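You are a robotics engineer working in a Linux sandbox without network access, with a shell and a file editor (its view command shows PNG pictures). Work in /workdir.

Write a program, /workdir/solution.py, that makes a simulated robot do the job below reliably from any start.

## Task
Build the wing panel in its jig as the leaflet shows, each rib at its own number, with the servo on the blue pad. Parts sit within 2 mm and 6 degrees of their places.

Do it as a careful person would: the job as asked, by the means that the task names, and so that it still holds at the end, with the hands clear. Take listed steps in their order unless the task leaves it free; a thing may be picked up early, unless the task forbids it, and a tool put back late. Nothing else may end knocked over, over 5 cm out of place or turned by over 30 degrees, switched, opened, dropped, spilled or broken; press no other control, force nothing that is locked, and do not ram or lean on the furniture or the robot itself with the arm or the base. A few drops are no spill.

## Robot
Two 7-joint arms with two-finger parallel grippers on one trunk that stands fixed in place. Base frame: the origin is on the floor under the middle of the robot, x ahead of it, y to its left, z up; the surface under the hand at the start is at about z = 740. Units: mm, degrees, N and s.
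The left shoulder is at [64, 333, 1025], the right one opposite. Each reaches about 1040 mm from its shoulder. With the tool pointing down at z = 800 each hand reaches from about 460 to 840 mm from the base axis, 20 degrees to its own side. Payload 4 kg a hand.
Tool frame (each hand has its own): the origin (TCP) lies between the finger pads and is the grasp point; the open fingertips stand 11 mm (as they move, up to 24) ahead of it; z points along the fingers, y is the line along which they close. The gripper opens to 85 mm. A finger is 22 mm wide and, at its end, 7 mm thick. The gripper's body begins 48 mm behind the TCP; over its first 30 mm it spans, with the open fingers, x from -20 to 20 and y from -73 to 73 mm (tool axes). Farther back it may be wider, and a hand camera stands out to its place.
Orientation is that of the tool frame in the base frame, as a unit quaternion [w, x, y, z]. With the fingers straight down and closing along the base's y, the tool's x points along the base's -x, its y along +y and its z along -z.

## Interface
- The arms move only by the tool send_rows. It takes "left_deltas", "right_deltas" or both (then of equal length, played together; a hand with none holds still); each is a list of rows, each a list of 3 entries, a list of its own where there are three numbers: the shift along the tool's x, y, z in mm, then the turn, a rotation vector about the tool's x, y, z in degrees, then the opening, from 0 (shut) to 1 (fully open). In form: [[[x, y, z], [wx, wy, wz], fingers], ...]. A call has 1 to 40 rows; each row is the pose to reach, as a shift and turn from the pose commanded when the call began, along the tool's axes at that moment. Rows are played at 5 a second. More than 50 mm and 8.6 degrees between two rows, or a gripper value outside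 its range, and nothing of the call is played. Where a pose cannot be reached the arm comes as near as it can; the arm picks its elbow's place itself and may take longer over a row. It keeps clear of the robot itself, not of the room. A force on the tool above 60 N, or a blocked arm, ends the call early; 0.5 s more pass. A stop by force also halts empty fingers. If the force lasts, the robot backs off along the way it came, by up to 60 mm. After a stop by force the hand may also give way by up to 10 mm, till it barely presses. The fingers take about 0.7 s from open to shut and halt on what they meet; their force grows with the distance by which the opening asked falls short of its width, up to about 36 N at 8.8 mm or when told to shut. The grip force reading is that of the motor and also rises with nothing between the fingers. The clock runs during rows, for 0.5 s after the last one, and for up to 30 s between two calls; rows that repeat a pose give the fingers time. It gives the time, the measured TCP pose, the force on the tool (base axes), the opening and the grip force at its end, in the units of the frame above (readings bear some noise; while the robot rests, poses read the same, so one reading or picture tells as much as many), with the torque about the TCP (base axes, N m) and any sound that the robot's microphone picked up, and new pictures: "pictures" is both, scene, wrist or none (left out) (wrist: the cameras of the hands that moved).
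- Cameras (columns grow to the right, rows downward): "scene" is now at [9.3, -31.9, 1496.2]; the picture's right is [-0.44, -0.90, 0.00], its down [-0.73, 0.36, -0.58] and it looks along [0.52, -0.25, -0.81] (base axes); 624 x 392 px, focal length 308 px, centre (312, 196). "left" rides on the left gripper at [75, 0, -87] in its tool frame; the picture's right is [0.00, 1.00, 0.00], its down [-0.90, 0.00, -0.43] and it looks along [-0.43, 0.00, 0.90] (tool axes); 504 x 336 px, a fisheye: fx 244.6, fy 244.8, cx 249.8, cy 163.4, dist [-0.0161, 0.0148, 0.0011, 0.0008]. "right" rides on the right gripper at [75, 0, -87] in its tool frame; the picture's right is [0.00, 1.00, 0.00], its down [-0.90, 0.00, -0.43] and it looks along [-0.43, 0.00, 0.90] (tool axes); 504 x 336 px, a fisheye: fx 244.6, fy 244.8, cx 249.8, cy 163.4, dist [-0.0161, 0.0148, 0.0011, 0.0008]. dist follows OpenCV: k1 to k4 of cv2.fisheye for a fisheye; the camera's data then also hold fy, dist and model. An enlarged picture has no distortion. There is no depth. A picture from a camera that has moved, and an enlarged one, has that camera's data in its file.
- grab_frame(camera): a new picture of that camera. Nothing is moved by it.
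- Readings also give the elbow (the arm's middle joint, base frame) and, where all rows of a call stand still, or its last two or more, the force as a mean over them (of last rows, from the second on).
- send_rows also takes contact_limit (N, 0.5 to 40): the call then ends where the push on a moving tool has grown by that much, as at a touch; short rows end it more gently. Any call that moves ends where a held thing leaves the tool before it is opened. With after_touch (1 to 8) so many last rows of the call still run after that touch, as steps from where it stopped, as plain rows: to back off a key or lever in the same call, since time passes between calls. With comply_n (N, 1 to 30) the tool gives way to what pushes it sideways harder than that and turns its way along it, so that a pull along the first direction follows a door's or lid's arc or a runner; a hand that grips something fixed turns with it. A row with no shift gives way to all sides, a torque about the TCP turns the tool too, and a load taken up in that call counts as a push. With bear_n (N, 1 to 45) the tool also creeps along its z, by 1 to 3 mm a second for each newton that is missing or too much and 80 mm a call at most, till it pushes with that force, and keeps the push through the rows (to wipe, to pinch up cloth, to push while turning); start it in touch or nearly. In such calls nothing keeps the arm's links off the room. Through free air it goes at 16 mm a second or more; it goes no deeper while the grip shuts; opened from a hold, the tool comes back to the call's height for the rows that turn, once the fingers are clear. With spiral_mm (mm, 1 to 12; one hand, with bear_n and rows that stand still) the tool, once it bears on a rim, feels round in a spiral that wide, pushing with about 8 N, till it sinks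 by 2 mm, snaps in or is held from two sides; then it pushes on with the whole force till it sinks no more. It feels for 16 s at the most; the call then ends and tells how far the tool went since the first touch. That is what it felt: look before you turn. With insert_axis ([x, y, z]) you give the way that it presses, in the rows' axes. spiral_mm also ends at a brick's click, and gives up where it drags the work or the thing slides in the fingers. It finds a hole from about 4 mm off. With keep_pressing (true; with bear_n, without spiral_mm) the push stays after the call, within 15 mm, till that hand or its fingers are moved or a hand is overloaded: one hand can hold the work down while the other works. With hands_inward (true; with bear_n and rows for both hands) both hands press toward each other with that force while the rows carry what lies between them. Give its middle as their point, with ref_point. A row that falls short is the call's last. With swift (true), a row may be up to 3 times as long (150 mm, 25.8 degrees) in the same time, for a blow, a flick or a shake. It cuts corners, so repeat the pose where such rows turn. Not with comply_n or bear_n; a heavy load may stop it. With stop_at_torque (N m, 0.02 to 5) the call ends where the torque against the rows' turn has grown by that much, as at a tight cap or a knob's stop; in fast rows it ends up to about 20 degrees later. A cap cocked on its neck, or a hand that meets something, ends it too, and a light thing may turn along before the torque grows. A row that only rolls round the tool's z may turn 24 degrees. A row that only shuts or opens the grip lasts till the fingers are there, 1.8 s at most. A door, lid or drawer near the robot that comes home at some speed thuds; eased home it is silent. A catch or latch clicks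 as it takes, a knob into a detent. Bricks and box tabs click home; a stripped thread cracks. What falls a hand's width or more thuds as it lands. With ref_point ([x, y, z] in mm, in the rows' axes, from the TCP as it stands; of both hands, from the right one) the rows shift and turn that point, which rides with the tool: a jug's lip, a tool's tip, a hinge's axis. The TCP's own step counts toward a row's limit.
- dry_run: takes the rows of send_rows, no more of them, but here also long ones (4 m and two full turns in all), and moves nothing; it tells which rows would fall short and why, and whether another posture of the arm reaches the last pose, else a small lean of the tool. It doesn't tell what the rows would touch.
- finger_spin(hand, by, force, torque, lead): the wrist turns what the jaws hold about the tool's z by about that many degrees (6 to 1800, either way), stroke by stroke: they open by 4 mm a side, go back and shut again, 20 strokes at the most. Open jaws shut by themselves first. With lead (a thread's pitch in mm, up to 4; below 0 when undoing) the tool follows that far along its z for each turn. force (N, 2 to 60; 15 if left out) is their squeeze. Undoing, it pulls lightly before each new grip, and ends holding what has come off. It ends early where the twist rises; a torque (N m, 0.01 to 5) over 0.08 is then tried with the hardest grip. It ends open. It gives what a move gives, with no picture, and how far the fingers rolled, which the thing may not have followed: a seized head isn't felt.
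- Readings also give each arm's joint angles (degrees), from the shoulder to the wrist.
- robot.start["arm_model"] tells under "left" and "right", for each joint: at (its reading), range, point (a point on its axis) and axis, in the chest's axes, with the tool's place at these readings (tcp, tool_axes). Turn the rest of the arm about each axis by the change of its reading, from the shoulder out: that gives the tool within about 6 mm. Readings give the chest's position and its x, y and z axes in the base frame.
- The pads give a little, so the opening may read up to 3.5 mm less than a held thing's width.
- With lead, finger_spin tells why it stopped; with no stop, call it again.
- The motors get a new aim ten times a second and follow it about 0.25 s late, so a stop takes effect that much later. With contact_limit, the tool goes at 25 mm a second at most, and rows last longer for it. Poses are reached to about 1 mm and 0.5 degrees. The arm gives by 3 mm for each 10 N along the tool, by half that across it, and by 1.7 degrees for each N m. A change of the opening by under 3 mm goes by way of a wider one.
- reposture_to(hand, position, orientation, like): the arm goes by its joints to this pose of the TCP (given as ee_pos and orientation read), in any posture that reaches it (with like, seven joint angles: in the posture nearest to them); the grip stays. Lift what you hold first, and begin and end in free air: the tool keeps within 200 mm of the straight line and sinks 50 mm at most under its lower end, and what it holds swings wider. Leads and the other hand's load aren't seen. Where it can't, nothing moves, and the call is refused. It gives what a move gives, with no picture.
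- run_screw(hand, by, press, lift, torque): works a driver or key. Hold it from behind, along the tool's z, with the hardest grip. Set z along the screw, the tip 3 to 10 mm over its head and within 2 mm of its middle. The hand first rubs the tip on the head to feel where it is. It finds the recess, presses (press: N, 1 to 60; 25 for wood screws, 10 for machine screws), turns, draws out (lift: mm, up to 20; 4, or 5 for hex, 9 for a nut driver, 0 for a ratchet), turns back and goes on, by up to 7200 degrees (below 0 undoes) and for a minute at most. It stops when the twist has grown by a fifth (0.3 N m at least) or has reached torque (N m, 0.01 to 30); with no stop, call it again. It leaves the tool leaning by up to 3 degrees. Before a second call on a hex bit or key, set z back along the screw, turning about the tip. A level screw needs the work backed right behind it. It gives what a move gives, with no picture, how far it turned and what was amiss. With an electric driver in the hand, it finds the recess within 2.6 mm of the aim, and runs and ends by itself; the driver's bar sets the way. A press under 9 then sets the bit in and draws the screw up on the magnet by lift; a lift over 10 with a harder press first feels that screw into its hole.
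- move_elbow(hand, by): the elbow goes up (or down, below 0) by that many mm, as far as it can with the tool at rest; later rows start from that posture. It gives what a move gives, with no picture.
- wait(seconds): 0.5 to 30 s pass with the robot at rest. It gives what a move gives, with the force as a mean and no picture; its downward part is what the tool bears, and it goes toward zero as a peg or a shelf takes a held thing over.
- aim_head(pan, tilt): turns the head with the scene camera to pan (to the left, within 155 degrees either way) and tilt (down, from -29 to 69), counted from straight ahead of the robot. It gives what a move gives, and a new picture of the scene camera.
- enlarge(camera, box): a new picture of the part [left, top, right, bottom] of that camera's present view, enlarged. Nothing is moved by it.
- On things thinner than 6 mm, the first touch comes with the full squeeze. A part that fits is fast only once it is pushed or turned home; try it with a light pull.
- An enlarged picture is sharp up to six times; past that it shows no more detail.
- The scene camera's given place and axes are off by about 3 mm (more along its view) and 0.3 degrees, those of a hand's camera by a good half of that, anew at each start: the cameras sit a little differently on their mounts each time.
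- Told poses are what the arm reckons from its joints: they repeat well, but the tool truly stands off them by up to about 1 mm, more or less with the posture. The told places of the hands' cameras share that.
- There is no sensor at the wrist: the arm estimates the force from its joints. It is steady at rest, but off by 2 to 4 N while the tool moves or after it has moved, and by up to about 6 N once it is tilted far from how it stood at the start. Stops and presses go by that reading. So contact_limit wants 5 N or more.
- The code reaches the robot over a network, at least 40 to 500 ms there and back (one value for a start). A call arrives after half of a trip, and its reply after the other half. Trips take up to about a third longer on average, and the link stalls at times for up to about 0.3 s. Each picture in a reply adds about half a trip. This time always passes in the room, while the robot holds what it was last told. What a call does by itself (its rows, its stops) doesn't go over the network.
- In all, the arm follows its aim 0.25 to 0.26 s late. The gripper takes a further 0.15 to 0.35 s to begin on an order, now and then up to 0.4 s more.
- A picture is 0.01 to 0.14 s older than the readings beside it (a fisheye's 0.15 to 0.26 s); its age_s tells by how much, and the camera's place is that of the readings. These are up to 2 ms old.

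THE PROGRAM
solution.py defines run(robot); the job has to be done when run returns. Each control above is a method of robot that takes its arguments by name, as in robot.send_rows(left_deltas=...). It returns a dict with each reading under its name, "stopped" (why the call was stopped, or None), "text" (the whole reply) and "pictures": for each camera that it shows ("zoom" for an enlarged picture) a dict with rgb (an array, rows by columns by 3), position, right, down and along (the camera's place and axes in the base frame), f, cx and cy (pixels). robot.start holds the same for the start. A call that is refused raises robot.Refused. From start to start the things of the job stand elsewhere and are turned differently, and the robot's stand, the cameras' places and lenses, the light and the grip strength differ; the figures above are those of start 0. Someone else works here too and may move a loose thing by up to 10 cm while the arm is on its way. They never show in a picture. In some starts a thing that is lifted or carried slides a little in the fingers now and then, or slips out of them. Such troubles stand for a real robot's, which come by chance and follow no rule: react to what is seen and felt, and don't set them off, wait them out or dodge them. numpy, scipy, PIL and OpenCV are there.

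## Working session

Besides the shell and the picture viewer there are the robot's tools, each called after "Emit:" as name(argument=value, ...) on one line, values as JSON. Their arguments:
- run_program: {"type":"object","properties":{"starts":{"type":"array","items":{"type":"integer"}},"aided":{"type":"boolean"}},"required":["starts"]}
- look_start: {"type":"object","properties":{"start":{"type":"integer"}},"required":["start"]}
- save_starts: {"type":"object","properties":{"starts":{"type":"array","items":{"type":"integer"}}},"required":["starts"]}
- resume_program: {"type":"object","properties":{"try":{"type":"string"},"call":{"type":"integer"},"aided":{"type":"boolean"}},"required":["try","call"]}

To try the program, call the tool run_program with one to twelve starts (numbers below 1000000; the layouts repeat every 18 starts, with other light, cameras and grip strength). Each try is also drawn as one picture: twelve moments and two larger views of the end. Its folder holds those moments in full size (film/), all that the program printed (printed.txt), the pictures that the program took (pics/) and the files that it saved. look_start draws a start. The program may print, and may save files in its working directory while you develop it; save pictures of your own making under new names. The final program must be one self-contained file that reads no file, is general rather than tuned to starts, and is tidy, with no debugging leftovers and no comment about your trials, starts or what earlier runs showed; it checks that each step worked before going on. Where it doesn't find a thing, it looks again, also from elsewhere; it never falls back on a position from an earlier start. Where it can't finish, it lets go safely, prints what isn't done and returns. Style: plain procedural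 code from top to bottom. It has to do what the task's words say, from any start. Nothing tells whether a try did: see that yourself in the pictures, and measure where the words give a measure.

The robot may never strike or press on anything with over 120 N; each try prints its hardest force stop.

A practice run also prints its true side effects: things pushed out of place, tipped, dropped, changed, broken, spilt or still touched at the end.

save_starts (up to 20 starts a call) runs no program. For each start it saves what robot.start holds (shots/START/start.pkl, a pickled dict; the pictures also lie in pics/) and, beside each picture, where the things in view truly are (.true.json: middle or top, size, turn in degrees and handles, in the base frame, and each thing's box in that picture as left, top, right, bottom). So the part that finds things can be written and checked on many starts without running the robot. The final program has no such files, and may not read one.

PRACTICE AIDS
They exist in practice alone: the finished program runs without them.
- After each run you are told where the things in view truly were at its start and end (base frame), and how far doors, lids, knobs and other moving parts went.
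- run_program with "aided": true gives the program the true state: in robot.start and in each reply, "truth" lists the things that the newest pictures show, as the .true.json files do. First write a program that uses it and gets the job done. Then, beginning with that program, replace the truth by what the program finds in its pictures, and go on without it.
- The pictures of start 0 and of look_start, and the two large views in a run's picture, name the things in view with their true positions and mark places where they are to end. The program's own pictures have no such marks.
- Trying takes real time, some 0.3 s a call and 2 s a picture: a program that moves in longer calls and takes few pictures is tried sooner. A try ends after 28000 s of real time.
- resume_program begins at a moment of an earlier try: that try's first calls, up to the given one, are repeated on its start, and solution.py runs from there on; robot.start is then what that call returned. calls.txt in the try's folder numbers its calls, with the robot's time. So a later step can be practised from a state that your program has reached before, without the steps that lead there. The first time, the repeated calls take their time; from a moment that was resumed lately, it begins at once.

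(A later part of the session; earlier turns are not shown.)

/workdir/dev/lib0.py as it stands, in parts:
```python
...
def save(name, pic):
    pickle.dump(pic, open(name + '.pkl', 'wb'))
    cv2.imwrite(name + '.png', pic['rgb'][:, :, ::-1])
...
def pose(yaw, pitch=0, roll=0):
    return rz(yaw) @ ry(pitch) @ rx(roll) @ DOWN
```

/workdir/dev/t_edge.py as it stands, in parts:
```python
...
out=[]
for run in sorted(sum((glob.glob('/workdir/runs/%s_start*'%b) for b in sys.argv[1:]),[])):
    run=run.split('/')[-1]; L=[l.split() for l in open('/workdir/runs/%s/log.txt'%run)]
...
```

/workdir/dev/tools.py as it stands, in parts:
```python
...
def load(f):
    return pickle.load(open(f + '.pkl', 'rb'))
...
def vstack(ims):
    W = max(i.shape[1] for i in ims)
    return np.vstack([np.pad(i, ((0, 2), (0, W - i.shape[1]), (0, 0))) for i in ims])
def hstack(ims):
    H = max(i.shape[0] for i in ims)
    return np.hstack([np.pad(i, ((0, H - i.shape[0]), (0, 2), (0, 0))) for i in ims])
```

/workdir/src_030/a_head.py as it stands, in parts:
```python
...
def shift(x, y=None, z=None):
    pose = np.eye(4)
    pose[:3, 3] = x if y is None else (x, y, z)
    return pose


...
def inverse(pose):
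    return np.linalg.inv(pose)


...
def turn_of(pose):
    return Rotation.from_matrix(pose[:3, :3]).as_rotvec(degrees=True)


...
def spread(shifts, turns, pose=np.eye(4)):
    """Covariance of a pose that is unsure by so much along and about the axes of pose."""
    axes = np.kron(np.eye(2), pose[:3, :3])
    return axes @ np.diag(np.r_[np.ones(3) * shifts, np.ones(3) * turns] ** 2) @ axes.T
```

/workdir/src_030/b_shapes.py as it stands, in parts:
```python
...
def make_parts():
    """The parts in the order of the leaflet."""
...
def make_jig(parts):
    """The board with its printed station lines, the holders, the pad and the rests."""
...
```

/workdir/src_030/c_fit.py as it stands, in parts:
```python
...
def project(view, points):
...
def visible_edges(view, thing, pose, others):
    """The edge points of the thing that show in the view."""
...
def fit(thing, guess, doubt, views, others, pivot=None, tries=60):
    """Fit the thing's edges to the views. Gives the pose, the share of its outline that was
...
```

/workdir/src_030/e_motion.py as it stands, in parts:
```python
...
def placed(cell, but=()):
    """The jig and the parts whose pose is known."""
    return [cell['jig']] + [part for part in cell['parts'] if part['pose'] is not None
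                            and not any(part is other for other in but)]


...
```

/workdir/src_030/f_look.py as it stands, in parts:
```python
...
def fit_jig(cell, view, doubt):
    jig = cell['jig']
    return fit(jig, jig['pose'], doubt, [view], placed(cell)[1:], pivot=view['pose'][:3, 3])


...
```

Emit:
run_program(starts=[133,134,111,112,113,114,117,118,119,120,121,122])

```text
start 133: the program ran to its end; ended at 1206 s after 681 calls; force stops 0; side effects: none; picture: runs/031_start133/film.png
truly, at the start (base frame, mm): leading edge strip middle [590.0, -562.0, 765.0], turned -180.0 degrees; dark comb spar middle [590.0, -593.0, 767.0], turned -180.0 degrees; red comb spar middle [590.0, -622.0, 765.0], turned -180.0 degrees; trailing edge strip middle [630.0, -830.0, 742.0], turned -12.0 degrees; carbon spar middle [590.0, -694.0, 763.0], turned -180.0 degrees; spruce stringer middle [590.0, -723.0, 763.0], turned -180.0 degrees; spruce stringer middle [590.0, -752.0, 763.0], turned -180.0 degrees; wing rib middle [672.0, -25.0, 767.0], turned -90.0 degrees; wing rib middle [672.0, 55.0, 767.0], turned -90.0 degrees; wing rib middle [672.0, -65.0, 767.0], turned -90.0 degrees; wing rib middle [672.0, 15.0, 767.0], turned -90.0 degrees; wing rib middle [488.0, 35.0, 767.0], turned -90.0 degrees; wing rib middle [488.0, -45.0, 767.0], turned -90.0 degrees; wing rib middle [488.0, 75.0, 767.0], turned -90.0 degrees; wing rib middle [488.0, -85.0, 767.0], turned -90.0 degrees; wing rib middle [488.0, -5.0, 767.0], turned -90.0 degrees
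truly, at the end (base frame, mm): leading edge strip middle [524.0, -330.0, 781.0], turned -90.0 degrees; dark comb spar middle [570.0, -329.0, 783.0], turned -90.0 degrees; red comb spar middle [623.0, -329.0, 781.0], turned -90.0 degrees; trailing edge strip middle [684.0, -329.0, 779.0], turned -99.0 degrees; carbon spar middle [570.0, -329.0, 795.0], turned -90.0 degrees; spruce stringer middle [548.0, -329.0, 793.0], turned -90.0 degrees; spruce stringer middle [595.0, -329.0, 795.0], turned -90.0 degrees; wing rib middle [614.0, -177.0, 787.0], turned -90.0 degrees; wing rib middle [611.0, -215.0, 787.0], turned -90.0 degrees; wing rib middle [608.0, -253.0, 787.0], turned -90.0 degrees; wing rib middle [605.0, -291.0, 787.0], turned -90.0 degrees; wing rib middle [602.0, -329.0, 787.0], turned -90.0 degrees; wing rib middle [599.0, -367.0, 787.0], turned -90.0 degrees; wing rib middle [596.0, -405.0, 787.0], turned -90.0 degrees; wing rib middle [593.0, -443.0, 787.0], turned -90.0 degrees; wing rib middle [590.0, -482.0, 787.0], turned -90.0 degrees
The wing panel is built.

start 134: the program ran to its end; ended at 1593 s after 844 calls; force stops 0; side effects: none; picture: runs/031_start134/film.png
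truly, at the start (base frame, mm): leading edge strip middle [640.0, -562.0, 765.0], turned -180.0 degrees; dark comb spar middle [640.0, -593.0, 767.0], turned -180.0 degrees; red comb spar middle [640.0, -622.0, 765.0], turned -180.0 degrees; trailing edge strip middle [640.0, -658.0, 763.0], turned -180.0 degrees; carbon spar middle [734.0, -755.0, 751.0], turned 159.0 degrees; spruce stringer middle [684.0, -774.0, 750.0], turned 167.0 degrees; spruce stringer middle [663.0, -778.0, 750.0], turned -13.0 degrees; wing rib middle [722.0, -25.0, 767.0], turned -90.0 degrees; wing rib middle [722.0, 55.0, 767.0], turned -90.0 degrees; wing rib middle [722.0, -65.0, 767.0], turned -90.0 degrees; wing rib middle [722.0, 15.0, 767.0], turned -90.0 degrees; wing rib middle [538.0, 35.0, 767.0], turned -90.0 degrees; wing rib middle [538.0, -45.0, 767.0], turned -90.0 degrees; wing rib middle [538.0, 75.0, 767.0], turned -90.0 degrees; wing rib middle [538.0, -85.0, 767.0], turned -90.0 degrees; wing rib middle [538.0, -5.0, 767.0], turned -90.0 degrees
truly, at the end (base frame, mm): leading edge strip middle [574.0, -330.0, 781.0], turned -90.0 degrees; dark comb spar middle [620.0, -329.0, 783.0], turned -90.0 degrees; red comb spar middle [672.0, -329.0, 781.0], turned -90.0 degrees; trailing edge strip middle [735.0, -329.0, 779.0], turned -99.0 degrees; carbon spar middle [620.0, -330.0, 795.0], turned -90.0 degrees; spruce stringer middle [597.0, -330.0, 793.0], turned -90.0 degrees; spruce stringer middle [644.0, -330.0, 795.0], turned -90.0 degrees; wing rib middle [663.0, -178.0, 787.0], turned -90.0 degrees; wing rib middle [660.0, -215.0, 787.0], turned -90.0 degrees; wing rib middle [657.0, -253.0, 787.0], turned -90.0 degrees; wing rib middle [654.0, -291.0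, 787.0], turned -90.0 degrees; wing rib middle [651.0, -329.0, 787.0], turned -90.0 degrees; wing rib middle [648.0, -367.0, 787.0], turned -90.0 degrees; wing rib middle [645.0, -405.0, 787.0], turned -90.0 degrees; wing rib middle [642.0, -443.0, 787.0], turned -90.0 degrees; wing rib middle [639.0, -482.0, 787.0], turned -90.0 degrees
front stringer: the fingers missed it
rear stringer: it slipped out of the fingers
The wing panel is built.

start 111: the program ran to its end; ended at 1404 s after 717 calls; force stops 0; side effects: none; picture: runs/031_start111/film.png
truly, at the start (base frame, mm): leading edge strip middle [540.0, -612.0, 765.0], turned -180.0 degrees; dark comb spar middle [540.0, -643.0, 767.0], turned 180.0 degrees; red comb spar middle [540.0, -672.0, 765.0], turned 180.0 degrees; trailing edge strip middle [540.0, -708.0, 763.0], turned -180.0 degrees; carbon spar middle [540.0, -744.0, 763.0], turned 180.0 degrees; spruce stringer middle [540.0, -773.0, 763.0], turned 180.0 degrees; spruce stringer middle [540.0, -802.0, 763.0], turned 180.0 degrees; wing rib middle [622.0, -75.0, 767.0], turned -90.0 degrees; wing rib middle [622.0, 5.0, 767.0], turned -90.0 degrees; wing rib middle [622.0, -115.0, 767.0], turned -90.0 degrees; wing rib middle [622.0, -35.0, 767.0], turned -90.0 degrees; wing rib middle [438.0, -15.0, 767.0], turned -90.0 degrees; wing rib middle [438.0, -95.0, 767.0], turned -90.0 degrees; wing rib middle [438.0, 25.0, 767.0], turned -90.0 degrees; wing rib middle [438.0, -135.0, 767.0], turned -90.0 degrees; wing rib middle [438.0, -55.0, 767.0], turned -90.0 degrees
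truly, at the end (base frame, mm): leading edge strip middle [474.0, -380.0, 781.0], turned -90.0 degrees; dark comb spar middle [520.0, -380.0, 783.0], turned -90.0 degrees; red comb spar middle [572.0, -380.0, 781.0], turned -90.0 degrees; trailing edge strip middle [635.0, -380.0, 779.0], turned -99.0 degrees; carbon spar middle [520.0, -380.0, 795.0], turned -90.0 degrees; spruce stringer middle [497.0, -379.0, 793.0], turned -90.0 degrees; spruce stringer middle [544.0, -380.0, 795.0], turned -90.0 degrees; wing rib middle [564.0, -228.0, 787.0], turned -90.0 degrees; wing rib middle [561.0, -266.0, 787.0], turned -90.0 degrees; wing rib middle [558.0, -304.0, 787.0], turned -90.0 degrees; wing rib middle [554.0, -342.0, 787.0], turned -90.0 degrees; wing rib middle [551.0, -380.0, 787.0], turned -90.0 degrees; wing rib middle [548.0, -418.0, 787.0], turned -90.0 degrees; wing rib middle [545.0, -456.0, 787.0], turned -90.0 degrees; wing rib middle [542.0, -494.0, 787.0], turned -90.0 degrees; wing rib middle [539.0, -532.0, 787.0], turned -90.0 degrees
servo: the fingers missed it
rear stringer: it slipped out of the fingers
The wing panel is built.

start 112: the program ran to its end; ended at 1311 s after 667 calls; force stops 0; side effects: none; picture: runs/031_start112/film.png
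truly, at the start (base frame, mm): leading edge strip middle [490.0, -512.0, 765.0], turned -180.0 degrees; dark comb spar middle [490.0, -543.0, 767.0], turned 180.0 degrees; red comb spar middle [490.0, -572.0, 765.0], turned 180.0 degrees; trailing edge strip middle [490.0, -608.0, 763.0], turned -180.0 degrees; carbon spar middle [548.0, -733.0, 750.0], turned -16.0 degrees; spruce stringer middle [490.0, -673.0, 763.0], turned 180.0 degrees; spruce stringer middle [544.0, -748.0, 748.0], turned -20.0 degrees; wing rib middle [572.0, 25.0, 767.0], turned -90.0 degrees; wing rib middle [572.0, 105.0, 767.0], turned -90.0 degrees; wing rib middle [572.0, -15.0, 767.0], turned -90.0 degrees; wing rib middle [572.0, 65.0, 767.0], turned -90.0 degrees; wing rib middle [388.0, 85.0, 767.0], turned -90.0 degrees; wing rib middle [388.0, 5.0, 767.0], turned -90.0 degrees; wing rib middle [388.0, 125.0, 767.0], turned -90.0 degrees; wing rib middle [388.0, -35.0, 767.0], turned -90.0 degrees; wing rib middle [388.0, 45.0, 767.0], turned -90.0 degrees
truly, at the end (base frame, mm): leading edge strip middle [424.0, -280.0, 781.0], turned -90.0 degrees; dark comb spar middle [470.0, -280.0, 783.0], turned -90.0 degrees; red comb spar middle [522.0, -280.0, 781.0], turned -90.0 degrees; trailing edge strip middle [585.0, -280.0, 779.0], turned -99.0 degrees; carbon spar middle [470.0, -280.0, 795.0], turned 90.0 degrees; spruce stringer middle [447.0, -280.0, 793.0], turned -90.0 degrees; spruce stringer middle [494.0, -280.0, 795.0], turned 90.0 degrees; wing rib middle [513.0, -128.0, 787.0], turned -90.0 degrees; wing rib middle [510.0, -166.0, 787.0], turned -90.0 degrees; wing rib middle [507.0, -203.0, 787.0], turned -90.0 degrees; wing rib middle [504.0, -241.0, 787.0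], turned -90.0 degrees; wing rib middle [501.0, -280.0, 787.0], turned -90.0 degrees; wing rib middle [498.0, -317.0, 787.0], turned -90.0 degrees; wing rib middle [495.0, -355.0, 787.0], turned -90.0 degrees; wing rib middle [492.0, -394.0, 787.0], turned -90.0 degrees; wing rib middle [489.0, -432.0, 787.0], turned -90.0 degrees
The wing panel is built.

start 113: the program ran to its end; ended at 1209 s after 692 calls; force stops 0; side effects: none; picture: runs/031_start113/film.png
truly, at the start (base frame, mm): leading edge strip middle [590.0, -612.0, 765.0], turned -180.0 degrees; dark comb spar middle [590.0, -643.0, 767.0], turned 180.0 degrees; red comb spar middle [590.0, -672.0, 765.0], turned 180.0 degrees; trailing edge strip middle [590.0, -708.0, 763.0], turned -180.0 degrees; carbon spar middle [590.0, -744.0, 763.0], turned 180.0 degrees; spruce stringer middle [670.0, -885.0, 742.0], turned -7.0 degrees; spruce stringer middle [590.0, -802.0, 763.0], turned 180.0 degrees; wing rib middle [672.0, -75.0, 767.0], turned -90.0 degrees; wing rib middle [672.0, 5.0, 767.0], turned -90.0 degrees; wing rib middle [672.0, -115.0, 767.0], turned -90.0 degrees; wing rib middle [672.0, -35.0, 767.0], turned -90.0 degrees; wing rib middle [488.0, -15.0, 767.0], turned -90.0 degrees; wing rib middle [488.0, -95.0, 767.0], turned -90.0 degrees; wing rib middle [488.0, 25.0, 767.0], turned -90.0 degrees; wing rib middle [488.0, -135.0, 767.0], turned -90.0 degrees; wing rib middle [488.0, -55.0, 767.0], turned -90.0 degrees
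truly, at the end (base frame, mm): leading edge strip middle [523.0, -380.0, 781.0], turned -90.0 degrees; dark comb spar middle [570.0, -380.0, 783.0], turned -90.0 degrees; red comb spar middle [622.0, -380.0, 781.0], turned -90.0 degrees; trailing edge strip middle [685.0, -380.0, 779.0], turned -99.0 degrees; carbon spar middle [570.0, -379.0, 795.0], turned -90.0 degrees; spruce stringer middle [547.0, -379.0, 793.0], turned 90.0 degrees; spruce stringer middle [594.0, -380.0, 795.0], turned -90.0 degrees; wing rib middle [613.0, -228.0, 787.0], turned -90.0 degrees; wing rib middle [610.0, -266.0, 787.0], turned -90.0 degrees; wing rib middle [607.0, -304.0, 787.0], turned -91.0 degrees; wing rib middle [604.0, -342.0, 787.0], turned -90.0 degrees; wing rib middle [601.0, -380.0, 787.0], turned -91.0 degrees; wing rib middle [598.0, -418.0, 787.0], turned -91.0 degrees; wing rib middle [595.0, -456.0, 787.0], turned -90.0 degrees; wing rib middle [592.0, -494.0, 787.0], turned -90.0 degrees; wing rib middle [590.0, -532.0, 787.0], turned -90.0 degrees
rib 1: it slipped out of the fingers
The wing panel is built.

start 114: the program ran to its end; ended at 1155 s after 637 calls; force stops 0; side effects: none; picture: runs/031_start114/film.png
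truly, at the start (base frame, mm): leading edge strip middle [640.0, -512.0, 765.0], turned -180.0 degrees; dark comb spar middle [640.0, -543.0, 767.0], turned -180.0 degrees; red comb spar middle [640.0, -572.0, 765.0], turned -180.0 degrees; trailing edge strip middle [640.0, -608.0, 763.0], turned -180.0 degrees; carbon spar middle [640.0, -644.0, 763.0], turned -180.0 degrees; spruce stringer middle [640.0, -673.0, 763.0], turned -180.0 degrees; spruce stringer middle [669.0, -780.0, 747.0], turned 157.0 degrees; wing rib middle [722.0, 25.0, 767.0], turned -90.0 degrees; wing rib middle [722.0, 105.0, 767.0], turned -90.0 degrees; wing rib middle [722.0, -15.0, 767.0], turned -90.0 degrees; wing rib middle [722.0, 65.0, 767.0], turned -90.0 degrees; wing rib middle [538.0, 85.0, 767.0], turned -90.0 degrees; wing rib middle [538.0, 5.0, 767.0], turned -90.0 degrees; wing rib middle [538.0, 125.0, 767.0], turned -90.0 degrees; wing rib middle [538.0, -35.0, 767.0], turned -90.0 degrees; wing rib middle [538.0, 45.0, 767.0], turned -90.0 degrees
truly, at the end (base frame, mm): leading edge strip middle [574.0, -280.0, 781.0], turned -90.0 degrees; dark comb spar middle [620.0, -280.0, 783.0], turned -90.0 degrees; red comb spar middle [672.0, -280.0, 781.0], turned -90.0 degrees; trailing edge strip middle [735.0, -279.0, 779.0], turned -99.0 degrees; carbon spar middle [620.0, -280.0, 795.0], turned -90.0 degrees; spruce stringer middle [597.0, -280.0, 793.0], turned -90.0 degrees; spruce stringer middle [644.0, -280.0, 795.0], turned -90.0 degrees; wing rib middle [663.0, -128.0, 787.0], turned -90.0 degrees; wing rib middle [660.0, -166.0, 787.0], turned -90.0 degrees; wing rib middle [657.0, -204.0, 787.0], turned -90.0 degrees; wing rib middle [654.0, -242.0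, 787.0], turned -90.0 degrees; wing rib middle [651.0, -280.0, 787.0], turned -90.0 degrees; wing rib middle [648.0, -318.0, 787.0], turned -90.0 degrees; wing rib middle [645.0, -356.0, 787.0], turned -90.0 degrees; wing rib middle [642.0, -394.0, 787.0], turned -90.0 degrees; wing rib middle [639.0, -432.0, 787.0], turned -90.0 degrees
The wing panel is built.

start 117: the program ran to its end; ended at 1080 s after 647 calls; force stops 0; side effects: none; picture: runs/031_start117/film.png
truly, at the start (base frame, mm): leading edge strip middle [540.0, -512.0, 765.0], turned -180.0 degrees; dark comb spar middle [540.0, -543.0, 767.0], turned 180.0 degrees; red comb spar middle [540.0, -572.0, 765.0], turned 180.0 degrees; trailing edge strip middle [540.0, -608.0, 763.0], turned -180.0 degrees; carbon spar middle [540.0, -644.0, 763.0], turned 180.0 degrees; spruce stringer middle [506.0, -707.0, 751.0], turned -12.0 degrees; spruce stringer middle [537.0, -810.0, 742.0], turned 162.0 degrees; wing rib middle [622.0, 25.0, 767.0], turned -90.0 degrees; wing rib middle [622.0, 105.0, 767.0], turned -90.0 degrees; wing rib middle [622.0, -15.0, 767.0], turned -90.0 degrees; wing rib middle [622.0, 65.0, 767.0], turned -90.0 degrees; wing rib middle [438.0, 85.0, 767.0], turned -90.0 degrees; wing rib middle [438.0, 5.0, 767.0], turned -90.0 degrees; wing rib middle [438.0, 125.0, 767.0], turned -90.0 degrees; wing rib middle [438.0, -35.0, 767.0], turned -90.0 degrees; wing rib middle [438.0, 45.0, 767.0], turned -90.0 degrees
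truly, at the end (base frame, mm): leading edge strip middle [474.0, -280.0, 781.0], turned -90.0 degrees; dark comb spar middle [520.0, -280.0, 783.0], turned -90.0 degrees; red comb spar middle [572.0, -280.0, 781.0], turned -90.0 degrees; trailing edge strip middle [635.0, -280.0, 779.0], turned -99.0 degrees; carbon spar middle [520.0, -280.0, 795.0], turned -90.0 degrees; spruce stringer middle [544.0, -281.0, 795.0], turned 90.0 degrees; spruce stringer middle [497.0, -280.0, 793.0], turned -90.0 degrees; wing rib middle [564.0, -128.0, 787.0], turned -90.0 degrees; wing rib middle [561.0, -166.0, 787.0], turned -90.0 degrees; wing rib middle [557.0, -204.0, 787.0], turned -90.0 degrees; wing rib middle [554.0, -242.0, 787.0], turned -90.0 degrees; wing rib middle [551.0, -280.0, 787.0], turned -90.0 degrees; wing rib middle [548.0, -318.0, 787.0], turned -90.0 degrees; wing rib middle [545.0, -356.0, 787.0], turned -90.0 degrees; wing rib middle [542.0, -394.0, 787.0], turned -90.0 degrees; wing rib middle [539.0, -432.0, 787.0], turned -90.0 degrees
The wing panel is built.

start 118: the program ran to its end; ended at 1069 s after 643 calls; force stops 0; side effects: none; picture: runs/031_start118/film.png
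truly, at the start (base frame, mm): leading edge strip middle [540.0, -512.0, 765.0], turned 180.0 degrees; dark comb spar middle [540.0, -543.0, 767.0], turned 180.0 degrees; red comb spar middle [540.0, -572.0, 765.0], turned 180.0 degrees; trailing edge strip middle [540.0, -608.0, 763.0], turned 180.0 degrees; carbon spar middle [540.0, -644.0, 763.0], turned 180.0 degrees; spruce stringer middle [540.0, -673.0, 763.0], turned 180.0 degrees; spruce stringer middle [578.0, -724.0, 750.0], turned 164.0 degrees; wing rib middle [622.0, 25.0, 767.0], turned -90.0 degrees; wing rib middle [622.0, 105.0, 767.0], turned -90.0 degrees; wing rib middle [622.0, -15.0, 767.0], turned -90.0 degrees; wing rib middle [622.0, 65.0, 767.0], turned -90.0 degrees; wing rib middle [438.0, 85.0, 767.0], turned -90.0 degrees; wing rib middle [438.0, 5.0, 767.0], turned -90.0 degrees; wing rib middle [438.0, 125.0, 767.0], turned -90.0 degrees; wing rib middle [438.0, -35.0, 767.0], turned -90.0 degrees; wing rib middle [438.0, 45.0, 767.0], turned -90.0 degrees
truly, at the end (base frame, mm): leading edge strip middle [474.0, -280.0, 781.0], turned -90.0 degrees; dark comb spar middle [520.0, -280.0, 783.0], turned -90.0 degrees; red comb spar middle [572.0, -280.0, 781.0], turned -90.0 degrees; trailing edge strip middle [634.0, -280.0, 779.0], turned -99.0 degrees; carbon spar middle [520.0, -279.0, 795.0], turned -90.0 degrees; spruce stringer middle [497.0, -279.0, 793.0], turned -90.0 degrees; spruce stringer middle [544.0, -279.0, 795.0], turned -90.0 degrees; wing rib middle [563.0, -128.0, 787.0], turned -90.0 degrees; wing rib middle [560.0, -165.0, 787.0], turned -90.0 degrees; wing rib middle [557.0, -203.0, 787.0], turned -90.0 degrees; wing rib middle [554.0, -241.0, 787.0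], turned -90.0 degrees; wing rib middle [551.0, -280.0, 787.0], turned -90.0 degrees; wing rib middle [548.0, -317.0, 787.0], turned -90.0 degrees; wing rib middle [545.0, -355.0, 787.0], turned -90.0 degrees; wing rib middle [542.0, -393.0, 787.0], turned -90.0 degrees; wing rib middle [539.0, -432.0, 787.0], turned -90.0 degrees
The wing panel is built.

start 119: the program ran to its end; ended at 1189 s after 642 calls; force stops 0; side effects: none; picture: runs/031_start119/film.png
truly, at the start (base frame, mm): leading edge strip middle [440.0, -512.0, 765.0], turned -180.0 degrees; dark comb spar middle [440.0, -543.0, 767.0], turned -180.0 degrees; red comb spar middle [440.0, -572.0, 765.0], turned -180.0 degrees; trailing edge strip middle [440.0, -608.0, 763.0], turned -180.0 degrees; carbon spar middle [440.0, -644.0, 763.0], turned -180.0 degrees; spruce stringer middle [443.0, -813.0, 742.0], turned 24.0 degrees; spruce stringer middle [483.0, -823.0, 742.0], turned -155.0 degrees; wing rib middle [522.0, 25.0, 767.0], turned -90.0 degrees; wing rib middle [522.0, 105.0, 767.0], turned -90.0 degrees; wing rib middle [522.0, -15.0, 767.0], turned -90.0 degrees; wing rib middle [522.0, 65.0, 767.0], turned -90.0 degrees; wing rib middle [338.0, 85.0, 767.0], turned -90.0 degrees; wing rib middle [338.0, 5.0, 767.0], turned -90.0 degrees; wing rib middle [338.0, 125.0, 767.0], turned -90.0 degrees; wing rib middle [338.0, -35.0, 767.0], turned -90.0 degrees; wing rib middle [338.0, 45.0, 767.0], turned -90.0 degrees
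truly, at the end (base frame, mm): leading edge strip middle [373.0, -280.0, 781.0], turned -90.0 degrees; dark comb spar middle [420.0, -279.0, 783.0], turned -90.0 degrees; red comb spar middle [472.0, -280.0, 781.0], turned -90.0 degrees; trailing edge strip middle [534.0, -279.0, 779.0], turned -99.0 degrees; carbon spar middle [420.0, -279.0, 795.0], turned -90.0 degrees; spruce stringer middle [445.0, -280.0, 795.0], turned 90.0 degrees; spruce stringer middle [398.0, -280.0, 793.0], turned -90.0 degrees; wing rib middle [463.0, -127.0, 787.0], turned -90.0 degrees; wing rib middle [460.0, -166.0, 787.0], turned -90.0 degrees; wing rib middle [457.0, -204.0, 787.0], turned -91.0 degrees; wing rib middle [454.0, -242.0, 787.0], turned -91.0 degrees; wing rib middle [451.0, -279.0, 787.0], turned -90.0 degrees; wing rib middle [448.0, -317.0, 787.0], turned -90.0 degrees; wing rib middle [445.0, -355.0, 787.0], turned -90.0 degrees; wing rib middle [442.0, -393.0, 787.0], turned -90.0 degrees; wing rib middle [440.0, -432.0, 787.0], turned -90.0 degrees
The wing panel is built.

start 120: the program ran to its end; ended at 1288 s after 644 calls; force stops 0; side effects: none; picture: runs/031_start120/film.png
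truly, at the start (base frame, mm): leading edge strip middle [440.0, -562.0, 765.0], turned -180.0 degrees; dark comb spar middle [440.0, -593.0, 767.0], turned -180.0 degrees; red comb spar middle [441.0, -847.0, 744.0], turned 169.0 degrees; trailing edge strip middle [440.0, -658.0, 763.0], turned -180.0 degrees; carbon spar middle [440.0, -694.0, 763.0], turned -180.0 degrees; spruce stringer middle [440.0, -723.0, 763.0], turned -180.0 degrees; spruce stringer middle [440.0, -752.0, 763.0], turned -180.0 degrees; wing rib middle [522.0, -25.0, 767.0], turned -90.0 degrees; wing rib middle [522.0, 55.0, 767.0], turned -90.0 degrees; wing rib middle [522.0, -65.0, 767.0], turned -90.0 degrees; wing rib middle [522.0, 15.0, 767.0], turned -90.0 degrees; wing rib middle [338.0, 35.0, 767.0], turned -90.0 degrees; wing rib middle [338.0, -45.0, 767.0], turned -90.0 degrees; wing rib middle [338.0, 75.0, 767.0], turned -90.0 degrees; wing rib middle [338.0, -85.0, 767.0], turned -90.0 degrees; wing rib middle [338.0, -5.0, 767.0], turned -90.0 degrees
truly, at the end (base frame, mm): leading edge strip middle [374.0, -330.0, 781.0], turned -90.0 degrees; dark comb spar middle [420.0, -330.0, 783.0], turned -90.0 degrees; red comb spar middle [472.0, -330.0, 781.0], turned -90.0 degrees; trailing edge strip middle [535.0, -330.0, 779.0], turned -99.0 degrees; carbon spar middle [420.0, -330.0, 795.0], turned -90.0 degrees; spruce stringer middle [397.0, -329.0, 793.0], turned -90.0 degrees; spruce stringer middle [444.0, -330.0, 795.0], turned -90.0 degrees; wing rib middle [463.0, -177.0, 787.0], turned -90.0 degrees; wing rib middle [460.0, -216.0, 787.0], turned -90.0 degrees; wing rib middle [457.0, -253.0, 787.0], turned -90.0 degrees; wing rib middle [454.0, -291.0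, 787.0], turned -90.0 degrees; wing rib middle [451.0, -329.0, 787.0], turned -90.0 degrees; wing rib middle [448.0, -367.0, 787.0], turned -90.0 degrees; wing rib middle [445.0, -405.0, 787.0], turned -90.0 degrees; wing rib middle [442.0, -444.0, 787.0], turned -90.0 degrees; wing rib middle [439.0, -482.0, 787.0], turned -90.0 degrees
The wing panel is built.

start 121: the program ran to its end; ended at 1162 s after 645 calls; force stops 0; side effects: none; picture: runs/031_start121/film.png
truly, at the start (base frame, mm): leading edge strip middle [540.0, -612.0, 765.0], turned -180.0 degrees; dark comb spar middle [540.0, -643.0, 767.0], turned -180.0 degrees; red comb spar middle [540.0, -672.0, 765.0], turned -180.0 degrees; trailing edge strip middle [540.0, -708.0, 763.0], turned -180.0 degrees; carbon spar middle [540.0, -744.0, 763.0], turned -180.0 degrees; spruce stringer middle [540.0, -773.0, 763.0], turned -180.0 degrees; spruce stringer middle [574.0, -880.0, 742.0], turned 4.0 degrees; wing rib middle [622.0, -75.0, 767.0], turned -90.0 degrees; wing rib middle [622.0, 5.0, 767.0], turned -90.0 degrees; wing rib middle [622.0, -115.0, 767.0], turned -90.0 degrees; wing rib middle [622.0, -35.0, 767.0], turned -90.0 degrees; wing rib middle [438.0, -15.0, 767.0], turned -90.0 degrees; wing rib middle [438.0, -95.0, 767.0], turned -90.0 degrees; wing rib middle [438.0, 25.0, 767.0], turned -90.0 degrees; wing rib middle [438.0, -135.0, 767.0], turned -90.0 degrees; wing rib middle [438.0, -55.0, 767.0], turned -90.0 degrees
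truly, at the end (base frame, mm): leading edge strip middle [474.0, -380.0, 781.0], turned -90.0 degrees; dark comb spar middle [520.0, -380.0, 783.0], turned -90.0 degrees; red comb spar middle [572.0, -380.0, 781.0], turned -90.0 degrees; trailing edge strip middle [635.0, -380.0, 779.0], turned -99.0 degrees; carbon spar middle [521.0, -379.0, 795.0], turned -90.0 degrees; spruce stringer middle [498.0, -380.0, 793.0], turned -90.0 degrees; spruce stringer middle [545.0, -379.0, 795.0], turned 90.0 degrees; wing rib middle [563.0, -228.0, 787.0], turned -90.0 degrees; wing rib middle [560.0, -266.0, 787.0], turned -90.0 degrees; wing rib middle [557.0, -304.0, 787.0], turned -90.0 degrees; wing rib middle [555.0, -342.0, 787.0], turned -90.0 degrees; wing rib middle [552.0, -380.0, 787.0], turned -90.0 degrees; wing rib middle [549.0, -418.0, 787.0], turned -90.0 degrees; wing rib middle [546.0, -456.0, 787.0], turned -90.0 degrees; wing rib middle [543.0, -494.0, 787.0], turned -90.0 degrees; wing rib middle [540.0, -532.0, 787.0], turned -90.0 degrees
The wing panel is built.

start 122: the program ran to its end; ended at 1500 s after 709 calls; force stops 0; side effects: none; picture: runs/031_start122/film.png
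truly, at the start (base frame, mm): leading edge strip middle [440.0, -462.0, 765.0], turned -180.0 degrees; dark comb spar middle [486.0, -718.0, 747.0], turned -6.0 degrees; red comb spar middle [440.0, -522.0, 765.0], turned -180.0 degrees; trailing edge strip middle [440.0, -558.0, 763.0], turned -180.0 degrees; carbon spar middle [440.0, -594.0, 763.0], turned -180.0 degrees; spruce stringer middle [440.0, -623.0, 763.0], turned -180.0 degrees; spruce stringer middle [440.0, -652.0, 763.0], turned -180.0 degrees; wing rib middle [522.0, 75.0, 767.0], turned -90.0 degrees; wing rib middle [522.0, 155.0, 767.0], turned -90.0 degrees; wing rib middle [522.0, 35.0, 767.0], turned -90.0 degrees; wing rib middle [522.0, 115.0, 767.0], turned -90.0 degrees; wing rib middle [338.0, 135.0, 767.0], turned -90.0 degrees; wing rib middle [338.0, 55.0, 767.0], turned -90.0 degrees; wing rib middle [338.0, 175.0, 767.0], turned -90.0 degrees; wing rib middle [338.0, 15.0, 767.0], turned -90.0 degrees; wing rib middle [338.0, 95.0, 767.0], turned -90.0 degrees
truly, at the end (base frame, mm): leading edge strip middle [374.0, -230.0, 781.0], turned -90.0 degrees; dark comb spar middle [421.0, -230.0, 783.0], turned 90.0 degrees; red comb spar middle [473.0, -229.0, 781.0], turned -90.0 degrees; trailing edge strip middle [535.0, -229.0, 779.0], turned -99.0 degrees; carbon spar middle [421.0, -229.0, 795.0], turned -90.0 degrees; spruce stringer middle [398.0, -229.0, 793.0], turned -90.0 degrees; spruce stringer middle [445.0, -229.0, 795.0], turned -90.0 degrees; wing rib middle [464.0, -77.0, 787.0], turned -90.0 degrees; wing rib middle [461.0, -116.0, 787.0], turned -90.0 degrees; wing rib middle [458.0, -154.0, 787.0], turned -90.0 degrees; wing rib middle [455.0, -191.0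, 787.0], turned -90.0 degrees; wing rib middle [452.0, -229.0, 787.0], turned -90.0 degrees; wing rib middle [449.0, -267.0, 787.0], turned -90.0 degrees; wing rib middle [446.0, -305.0, 787.0], turned -90.0 degrees; wing rib middle [443.0, -343.0, 787.0], turned -90.0 degrees; wing rib middle [440.0, -382.0, 787.0], turned -90.0 degrees
rib 9: it slipped out of the fingers
The wing panel is built.
```

```bash
cd /workdir; cp solution.py /workdir/dev/final_031.py; ls runs/031_start111 runs/031_start111/film; ls runs/031_start111/pics | tail -8; python3 -c "
from PIL import Image
import glob
for f in sorted(glob.glob('runs/031_start111/film/*.png'))[-4:]+['runs/031_start111/film.png']: print(f, Image.open(f).size)"; df -h /workdir | tail -1
```

```text
runs/031_start111:
calls.txt
film
film.png
pics
printed.txt
solution.py

runs/031_start111/film:
00_0s.png
01_43s.png
02_77s.png
03_174s.png
04_251s.png
05_356s.png
06_441s.png
07_610s.png
08_837s.png
09_1099s.png
10_1225s.png
11_1404s.png
763_right.json
763_right.png
765_right.json
765_right.png
767_right.json
767_right.png
769_right.json
769_right.png
runs/031_start111/film/08_837s.png (640, 400)
runs/031_start111/film/09_1099s.png (640, 400)
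runs/031_start111/film/10_1225s.png (640, 400)
runs/031_start111/film/11_1404s.png (640, 400)
runs/031_start111/film.png (1280, 1000)
/dev/vda        252G  5.3G   76G   7% /
```

View /workdir/runs/031_start111/film.png

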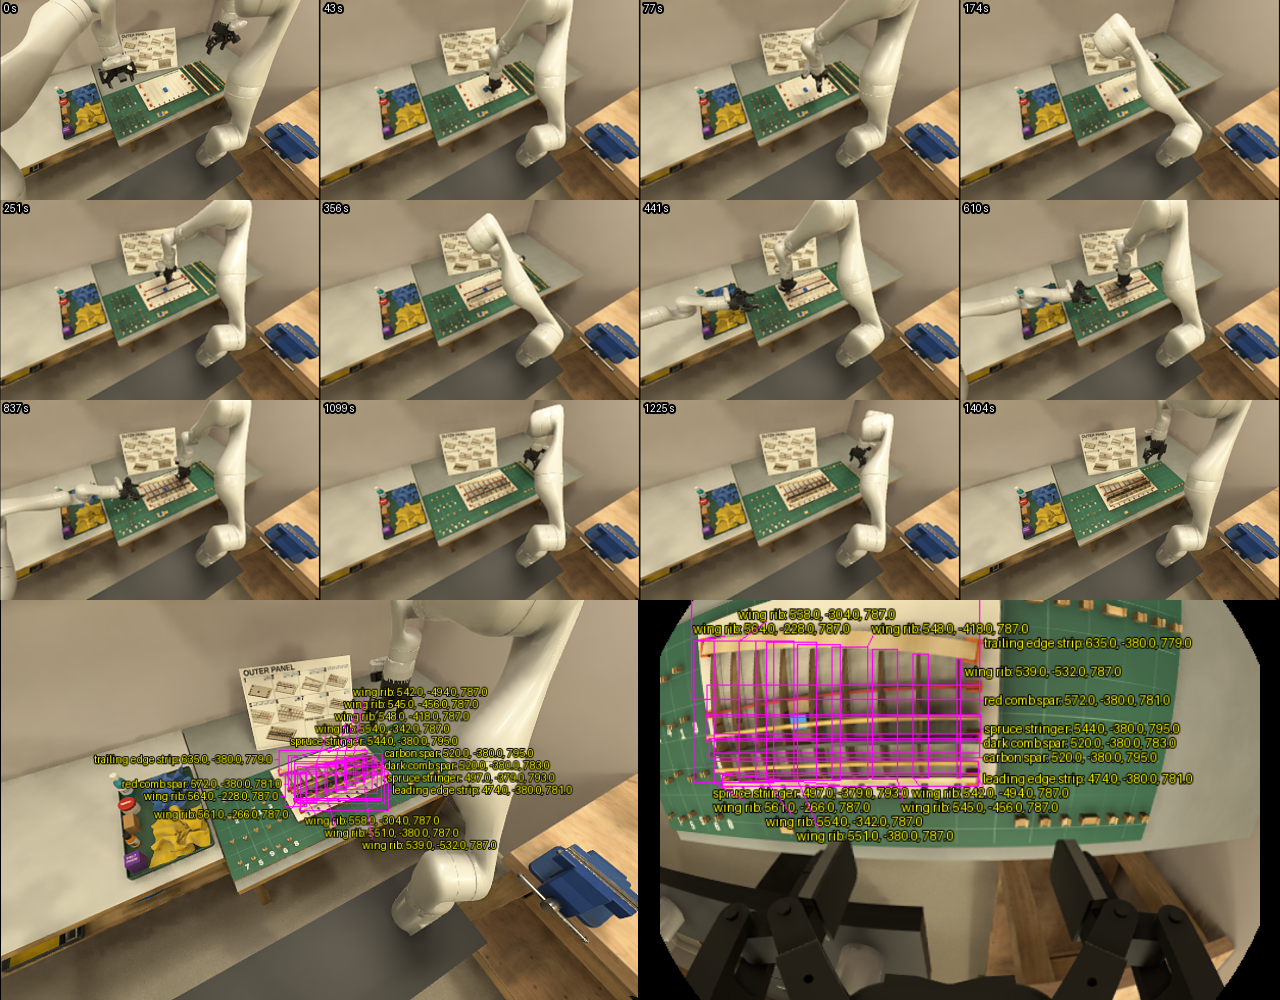

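```bash
cd /workdir; for d in runs/031_start*; do echo $d $(ls $d/pics/*.png | wc -l) $(ls $d/pics/*.png | tail -5 | xargs -n1 basename); done; cat runs/031_start111/pics/769_right.json | head -50; tail -12 runs/031_start111/calls.txt | cut -c1-160
```

```text
runs/031_start111 321 761_right.png 763_right.png 765_right.png 767_right.png 769_right.png
runs/031_start112 292 708_right.png 710_right.png 712_right.png 714_right.png 716_right.png
runs/031_start113 310 732_right.png 734_right.png 736_right.png 738_right.png 740_right.png
runs/031_start114 282 677_right.png 679_right.png 681_right.png 683_right.png 685_right.png
runs/031_start117 290 683_right.png 686_right.png 688_right.png 690_right.png 692_right.png
runs/031_start118 291 681_right.png 683_right.png 685_right.png 687_right.png 690_right.png
runs/031_start119 291 680_right.png 682_right.png 685_right.png 687_right.png 689_right.png
runs/031_start120 288 679_right.png 682_right.png 685_right.png 687_right.png 689_right.png
runs/031_start121 291 685_right.png 687_right.png 689_right.png 691_right.png 694_right.png
runs/031_start122 316 751_right.png 754_right.png 757_right.png 759_right.png 761_right.png
runs/031_start133 306 718_right.png 720_right.png 722_right.png 724_right.png 727_right.png
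runs/031_start134 356 886_right.png 888_right.png 890_right.png 892_right.png 894_right.png
{"position": [550.0, -265.0, 978.1], "right": [1.0, -0.004, -0.0001], "down": [-0.0032, -0.8115, 0.5844], "along": [-0.0024, -0.5844, -0.8115], "f": 244.6, "cx": 249.8, "cy": 163.4, "fy": 244.8, "dist": [-0.0161, 0.0148, 0.0011, 0.0008], "model": "fisheye", "age_s": 0.181}706 1376.0 s send_rows
707 1379.9 s send_rows
708 1380.2 s grab_frame
709 1382.4 s send_rows
710 1382.7 s grab_frame
711 1387.2 s send_rows
712 1387.5 s grab_frame
713 1391.6 s send_rows
714 1391.9 s grab_frame
715 1395.9 s send_rows
716 1396.2 s grab_frame
717 1404.4 s send_rows
```

```bash
cd /workdir; cat > dev/t_end.py <<'E'
import sys, glob, json, importlib.util, numpy as np, cv2
from PIL import Image
spec=importlib.util.spec_from_file_location('s','/workdir/dev/final_031.py'); S=importlib.util.module_from_spec(spec); spec.loader.exec_module(S)
JJ={0:(520,-280),9:(520,-280),10:(520,-280),16:(520,-280),17:(520,-280),1:(520,-330),2:(520,-330),3:(520,-380),13:(520,-380),4:(470,-280),5:(570,-380),6:(620,-280),7:(570,-330),8:(620,-330),15:(620,-330),11:(420,-280),12:(420,-330),14:(420,-230)}
tiles=[]
for d in sorted(glob.glob('runs/%s_start*'%sys.argv[1])):
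    st=int(d.split('start')[1]); parts=S.make_parts(); jig=S.make_jig(parts); jig['pose']=S.shift(*JJ[st%18],767)
    for p in parts: p['pose']=jig['pose']@p['place']
    cell=dict(jig=jig,parts=parts); views=[]
    for f in sorted(glob.glob(d+'/pics/*_right.png'))[-5:]:
        c=json.load(open(f[:-3]+'json')); pose=S.shift(c['position']); pose[:3,:3]=S.Rotation.from_matrix(np.c_[c['right'],c['down'],c['along']]).as_matrix()
        v=dict(image=np.array(Image.open(f).convert('RGB')).astype(np.float32),pose=pose,dist=np.array(c['dist']),focal=np.array([c['f'],c['fy']]),centre=np.array([c['cx'],c['cy']]),hands=[])
        r=S.fit_jig(cell,v,S.spread(3,0.4)); v['pose']=jig['pose']@S.inverse(r['pose'])@v['pose']; views.append(v)
    servo=parts[13]; goal=servo['pose']
    r=S.fit(servo,goal,S.spread((2,2,1.5),(2,2,4)),views,S.placed(cell,[servo]),tries=200)
    e=S.inverse(goal)@r['pose']; print(st,'servo off',np.round(r['pose'][:3,3]-goal[:3,3],1),'turn',np.round(S.turn_of(e),1),'share %.2f'%r['share'],r['count'])
    row=[]
    for v in (views[0],views[1]):
        c=S.project(v,goal[:3,3]); x0,y0=np.round(c-32).astype(int)
        im=cv2.resize(v['image'][y0:y0+64,x0:x0+64].astype(np.uint8),None,fx=4,fy=4,interpolation=cv2.INTER_CUBIC)
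        ed,_=S.visible_edges(v,servo,goal,S.placed(cell,[servo]))
        for q in S.project(v,ed[:,0]): cv2.circle(im,tuple(np.round((q-(x0,y0))*4).astype(int)),1,(255,0,255),-1)
        cv2.putText(im,str(st),(4,16),0,0.55,(255,255,0),2); row.append(im)
    tiles.append(np.hstack(row))
while len(tiles)%3: tiles.append(0*tiles[0])
Image.fromarray(np.vstack([np.hstack(tiles[i:i+3]) for i in range(0,len(tiles),3)])).save('v/servo_%s.png'%sys.argv[1])
E
python3 dev/t_end.py 031
```

```text
111 servo off [ 0.4 -0.3 -0.3] turn [ 0.4 -0.6  0.2] share 0.82 201
112 servo off [-0.1 -0.3 -0.1] turn [ 0.3 -0.4 -0.4] share 0.75 222
113 servo off [ 0.1  0.9 -0. ] turn [-0.1 -1.   0.1] share 0.82 178
114 servo off [-0.3  0.3 -0.3] turn [ 0.2 -0.2  0. ] share 0.78 220
117 servo off [ 0.4  0.7 -0.1] turn [ 0.  -0.8 -0.3] share 0.83 184
118 servo off [ 0.   0.4 -0.2] turn [-0.1 -0.   0.3] share 0.77 217
119 servo off [ 0.3  0.5 -0.1] turn [ 0.5 -0.1 -1. ] share 0.79 199
120 servo off [0.1 0.1 0.3] turn [0.5 0.4 0.1] share 0.68 230
121 servo off [ 0.6  1.2 -0.1] turn [ 0.2 -0.5 -0.1] share 0.85 178
122 servo off [ 0.6  0.4 -0.1] turn [ 0.5 -0.3  0.2] share 0.72 206
133 servo off [-0.5  0.2  0.4] turn [-0.2 -0.2 -0.2] share 0.71 221
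134 servo off [0.3 1.1 0. ] turn [ 0.1 -0.2  0.6] share 0.84 173
```

View /workdir/v/servo_031.png

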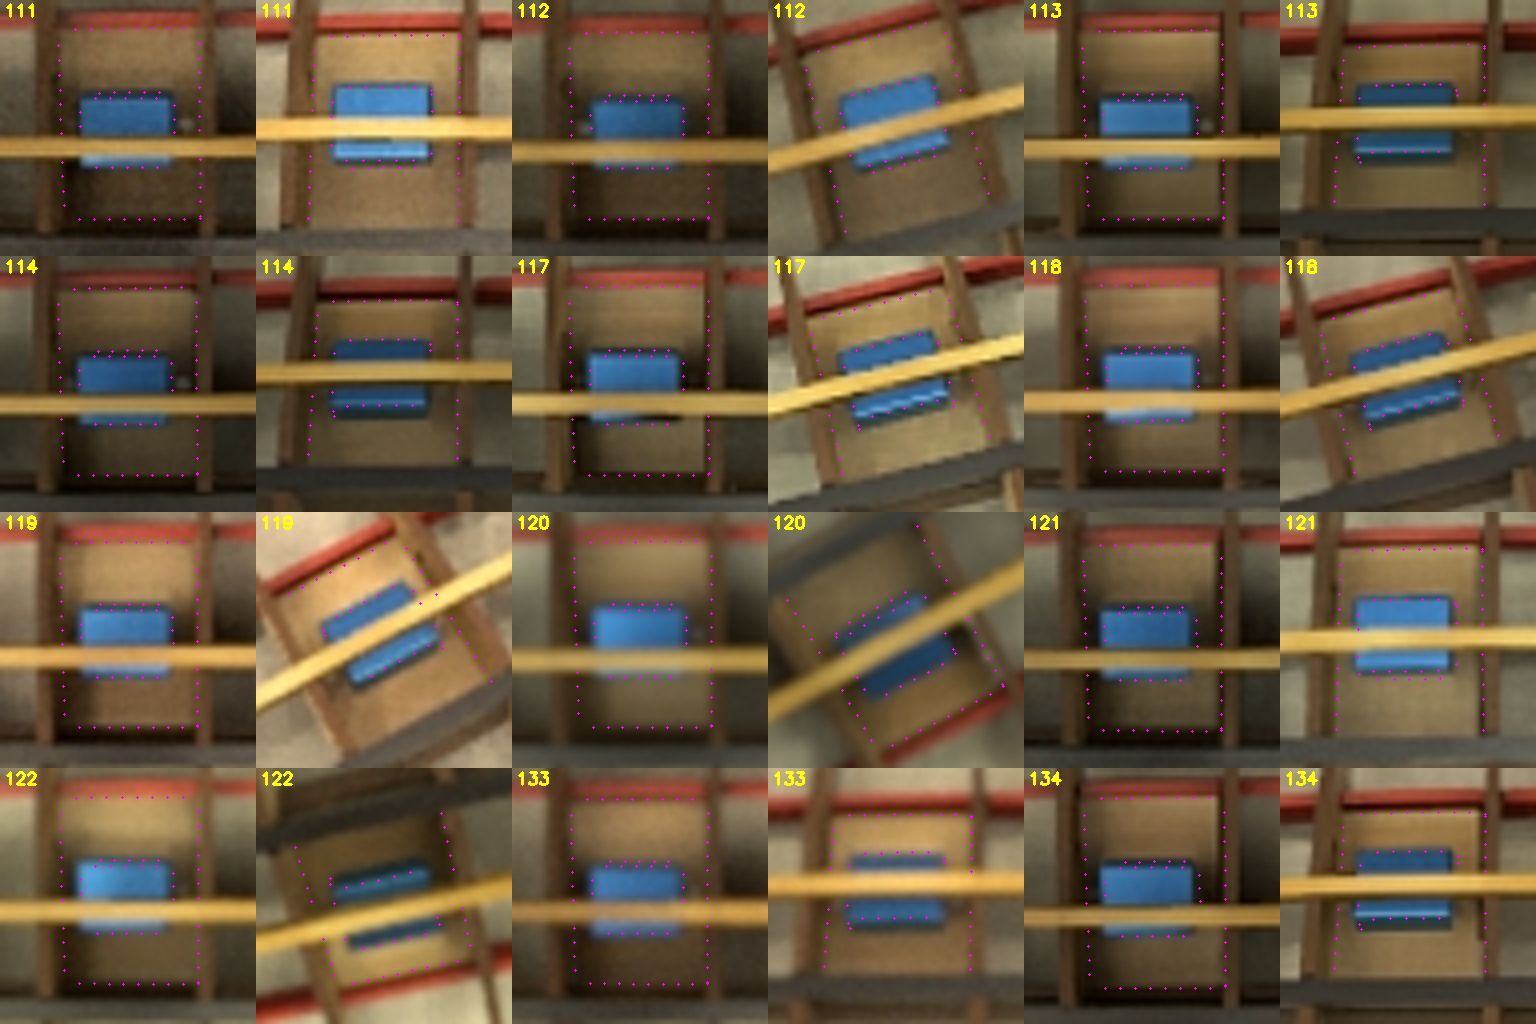

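```bash
cd /workdir; ls; ls v | head -80; ls shots | head -30; python3 - <<'E'
import json,glob
for f in sorted(glob.glob('/workdir/shots/*/pics/*.true.json'))[:3]:
    t=json.load(open(f)); print(f, [ (x.get('name'),) for x in (t if isinstance(t,list) else t.get('things',[]))][:30])
E
grep -l -i servo shots/*/pics/*.true.json | head
```

```text
__pycache__
dev
pics
runs
shots
solution.py
src
src_015
src_016
src_019
src_022
src_023
src_027
src_030
start0
v
a.png
b.png
m.png
m0.png
m1.png
m2.png
servo_031.png
0
1
10
11
12
13
14
15
16
17
2
3
4
5
6
7
8
9
/workdir/shots/0/pics/000_left.true.json [('leading edge strip',), ('dark comb spar',), ('red comb spar',), ('trailing edge strip',), ('carbon spar',), ('spruce stringer',), ('spruce stringer',), ('wing rib',), ('wing rib',), ('wing rib',), ('wing rib',), ('wing rib',), ('wing rib',), ('wing rib',), ('wing rib',), ('wing rib',)]
/workdir/shots/0/pics/000_right.true.json [('leading edge strip',), ('dark comb spar',), ('red comb spar',), ('trailing edge strip',), ('carbon spar',), ('spruce stringer',), ('spruce stringer',), ('wing rib',), ('wing rib',), ('wing rib',), ('wing rib',), ('wing rib',), ('wing rib',), ('wing rib',), ('wing rib',), ('wing rib',)]
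/workdir/shots/0/pics/000_scene.true.json [('leading edge strip',), ('dark comb spar',), ('red comb spar',), ('trailing edge strip',), ('carbon spar',), ('spruce stringer',), ('spruce stringer',), ('wing rib',), ('wing rib',), ('wing rib',), ('wing rib',), ('wing rib',), ('wing rib',), ('wing rib',), ('wing rib',), ('wing rib',)]
```

```bash
cd /workdir; ls pics | head -30; ls runs | tr '\n' ' '; ls dev; ls start0 start0/pics
```

```text
002_start0 003_start0 004_start0 005_start0 006_start0 007_start0 007_start10 007_start13 007_start15 007_start2 007_start3 008_start3 009_start3 010_start3 011_start1 011_start12 011_start15 011_start4 011_start7 011_start8 012_start4 013_start3 014_start0 014_start1 014_start10 014_start12 014_start13 014_start17 014_start2 014_start4 014_start6 014_start7 015_start14 015_start19 015_start22 015_start25 015_start26 015_start28 015_start29 015_start3 015_start30 015_start32 015_start35 015_start6 016_start14 016_start37 016_start40 016_start43 016_start44 016_start46 016_start47 016_start48 016_start50 016_start53 017_start54 017_start55 017_start56 017_start57 017_start58 017_start59 017_start60 017_start61 017_start62 017_start63 017_start64 017_start65 018_start66 018_start67 018_start68 018_start69 018_start70 018_start71 018_start72 018_start73 018_start74 018_start75 019_start0 019_start3 020_start76 020_start77 020_start78 020_start79 020_start80 020_start81 020_start82 020_start83 020_start84 020_start85 021_start80 022_start83 023_start116 023_start86 023_start87 023_start88 023_start89 023_start90 023_start91 023_start92 023_start93 023_start98 024_start87 025_start87 026_start92 027_start100 027_start101 027_start102 027_start103 027_start104 027_start105 027_start106 027_start107 027_start108 027_start109 027_start110 027_start99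 028_start201 028_start202 028_start203 028_start204 028_start205 028_start206 028_start207 028_start208 028_start209 028_start210 028_start211 028_start212 029_start223 029_start241 029_start259 029_start277 030_start223 030_start241 030_start259 030_start277 031_start111 031_start112 031_start113 031_start114 031_start117 031_start118 031_start119 031_start120 031_start121 031_start122 031_start133 031_start134 ba.py
build.py
edg.py
final_031.py
flat.py
lg.sh
lib0.py
mont.py
off.py
show.py
slip.py
sub.py
t1.py
t2.py
t_end.py
t_flat.py
t_mech.py
t_sec.py
t_sec3.py
tail.py
tools.py
start0:
pics

start0/pics:
000_left.json
000_left.png
000_right.json
000_right.png
000_scene.json
000_scene.png
```

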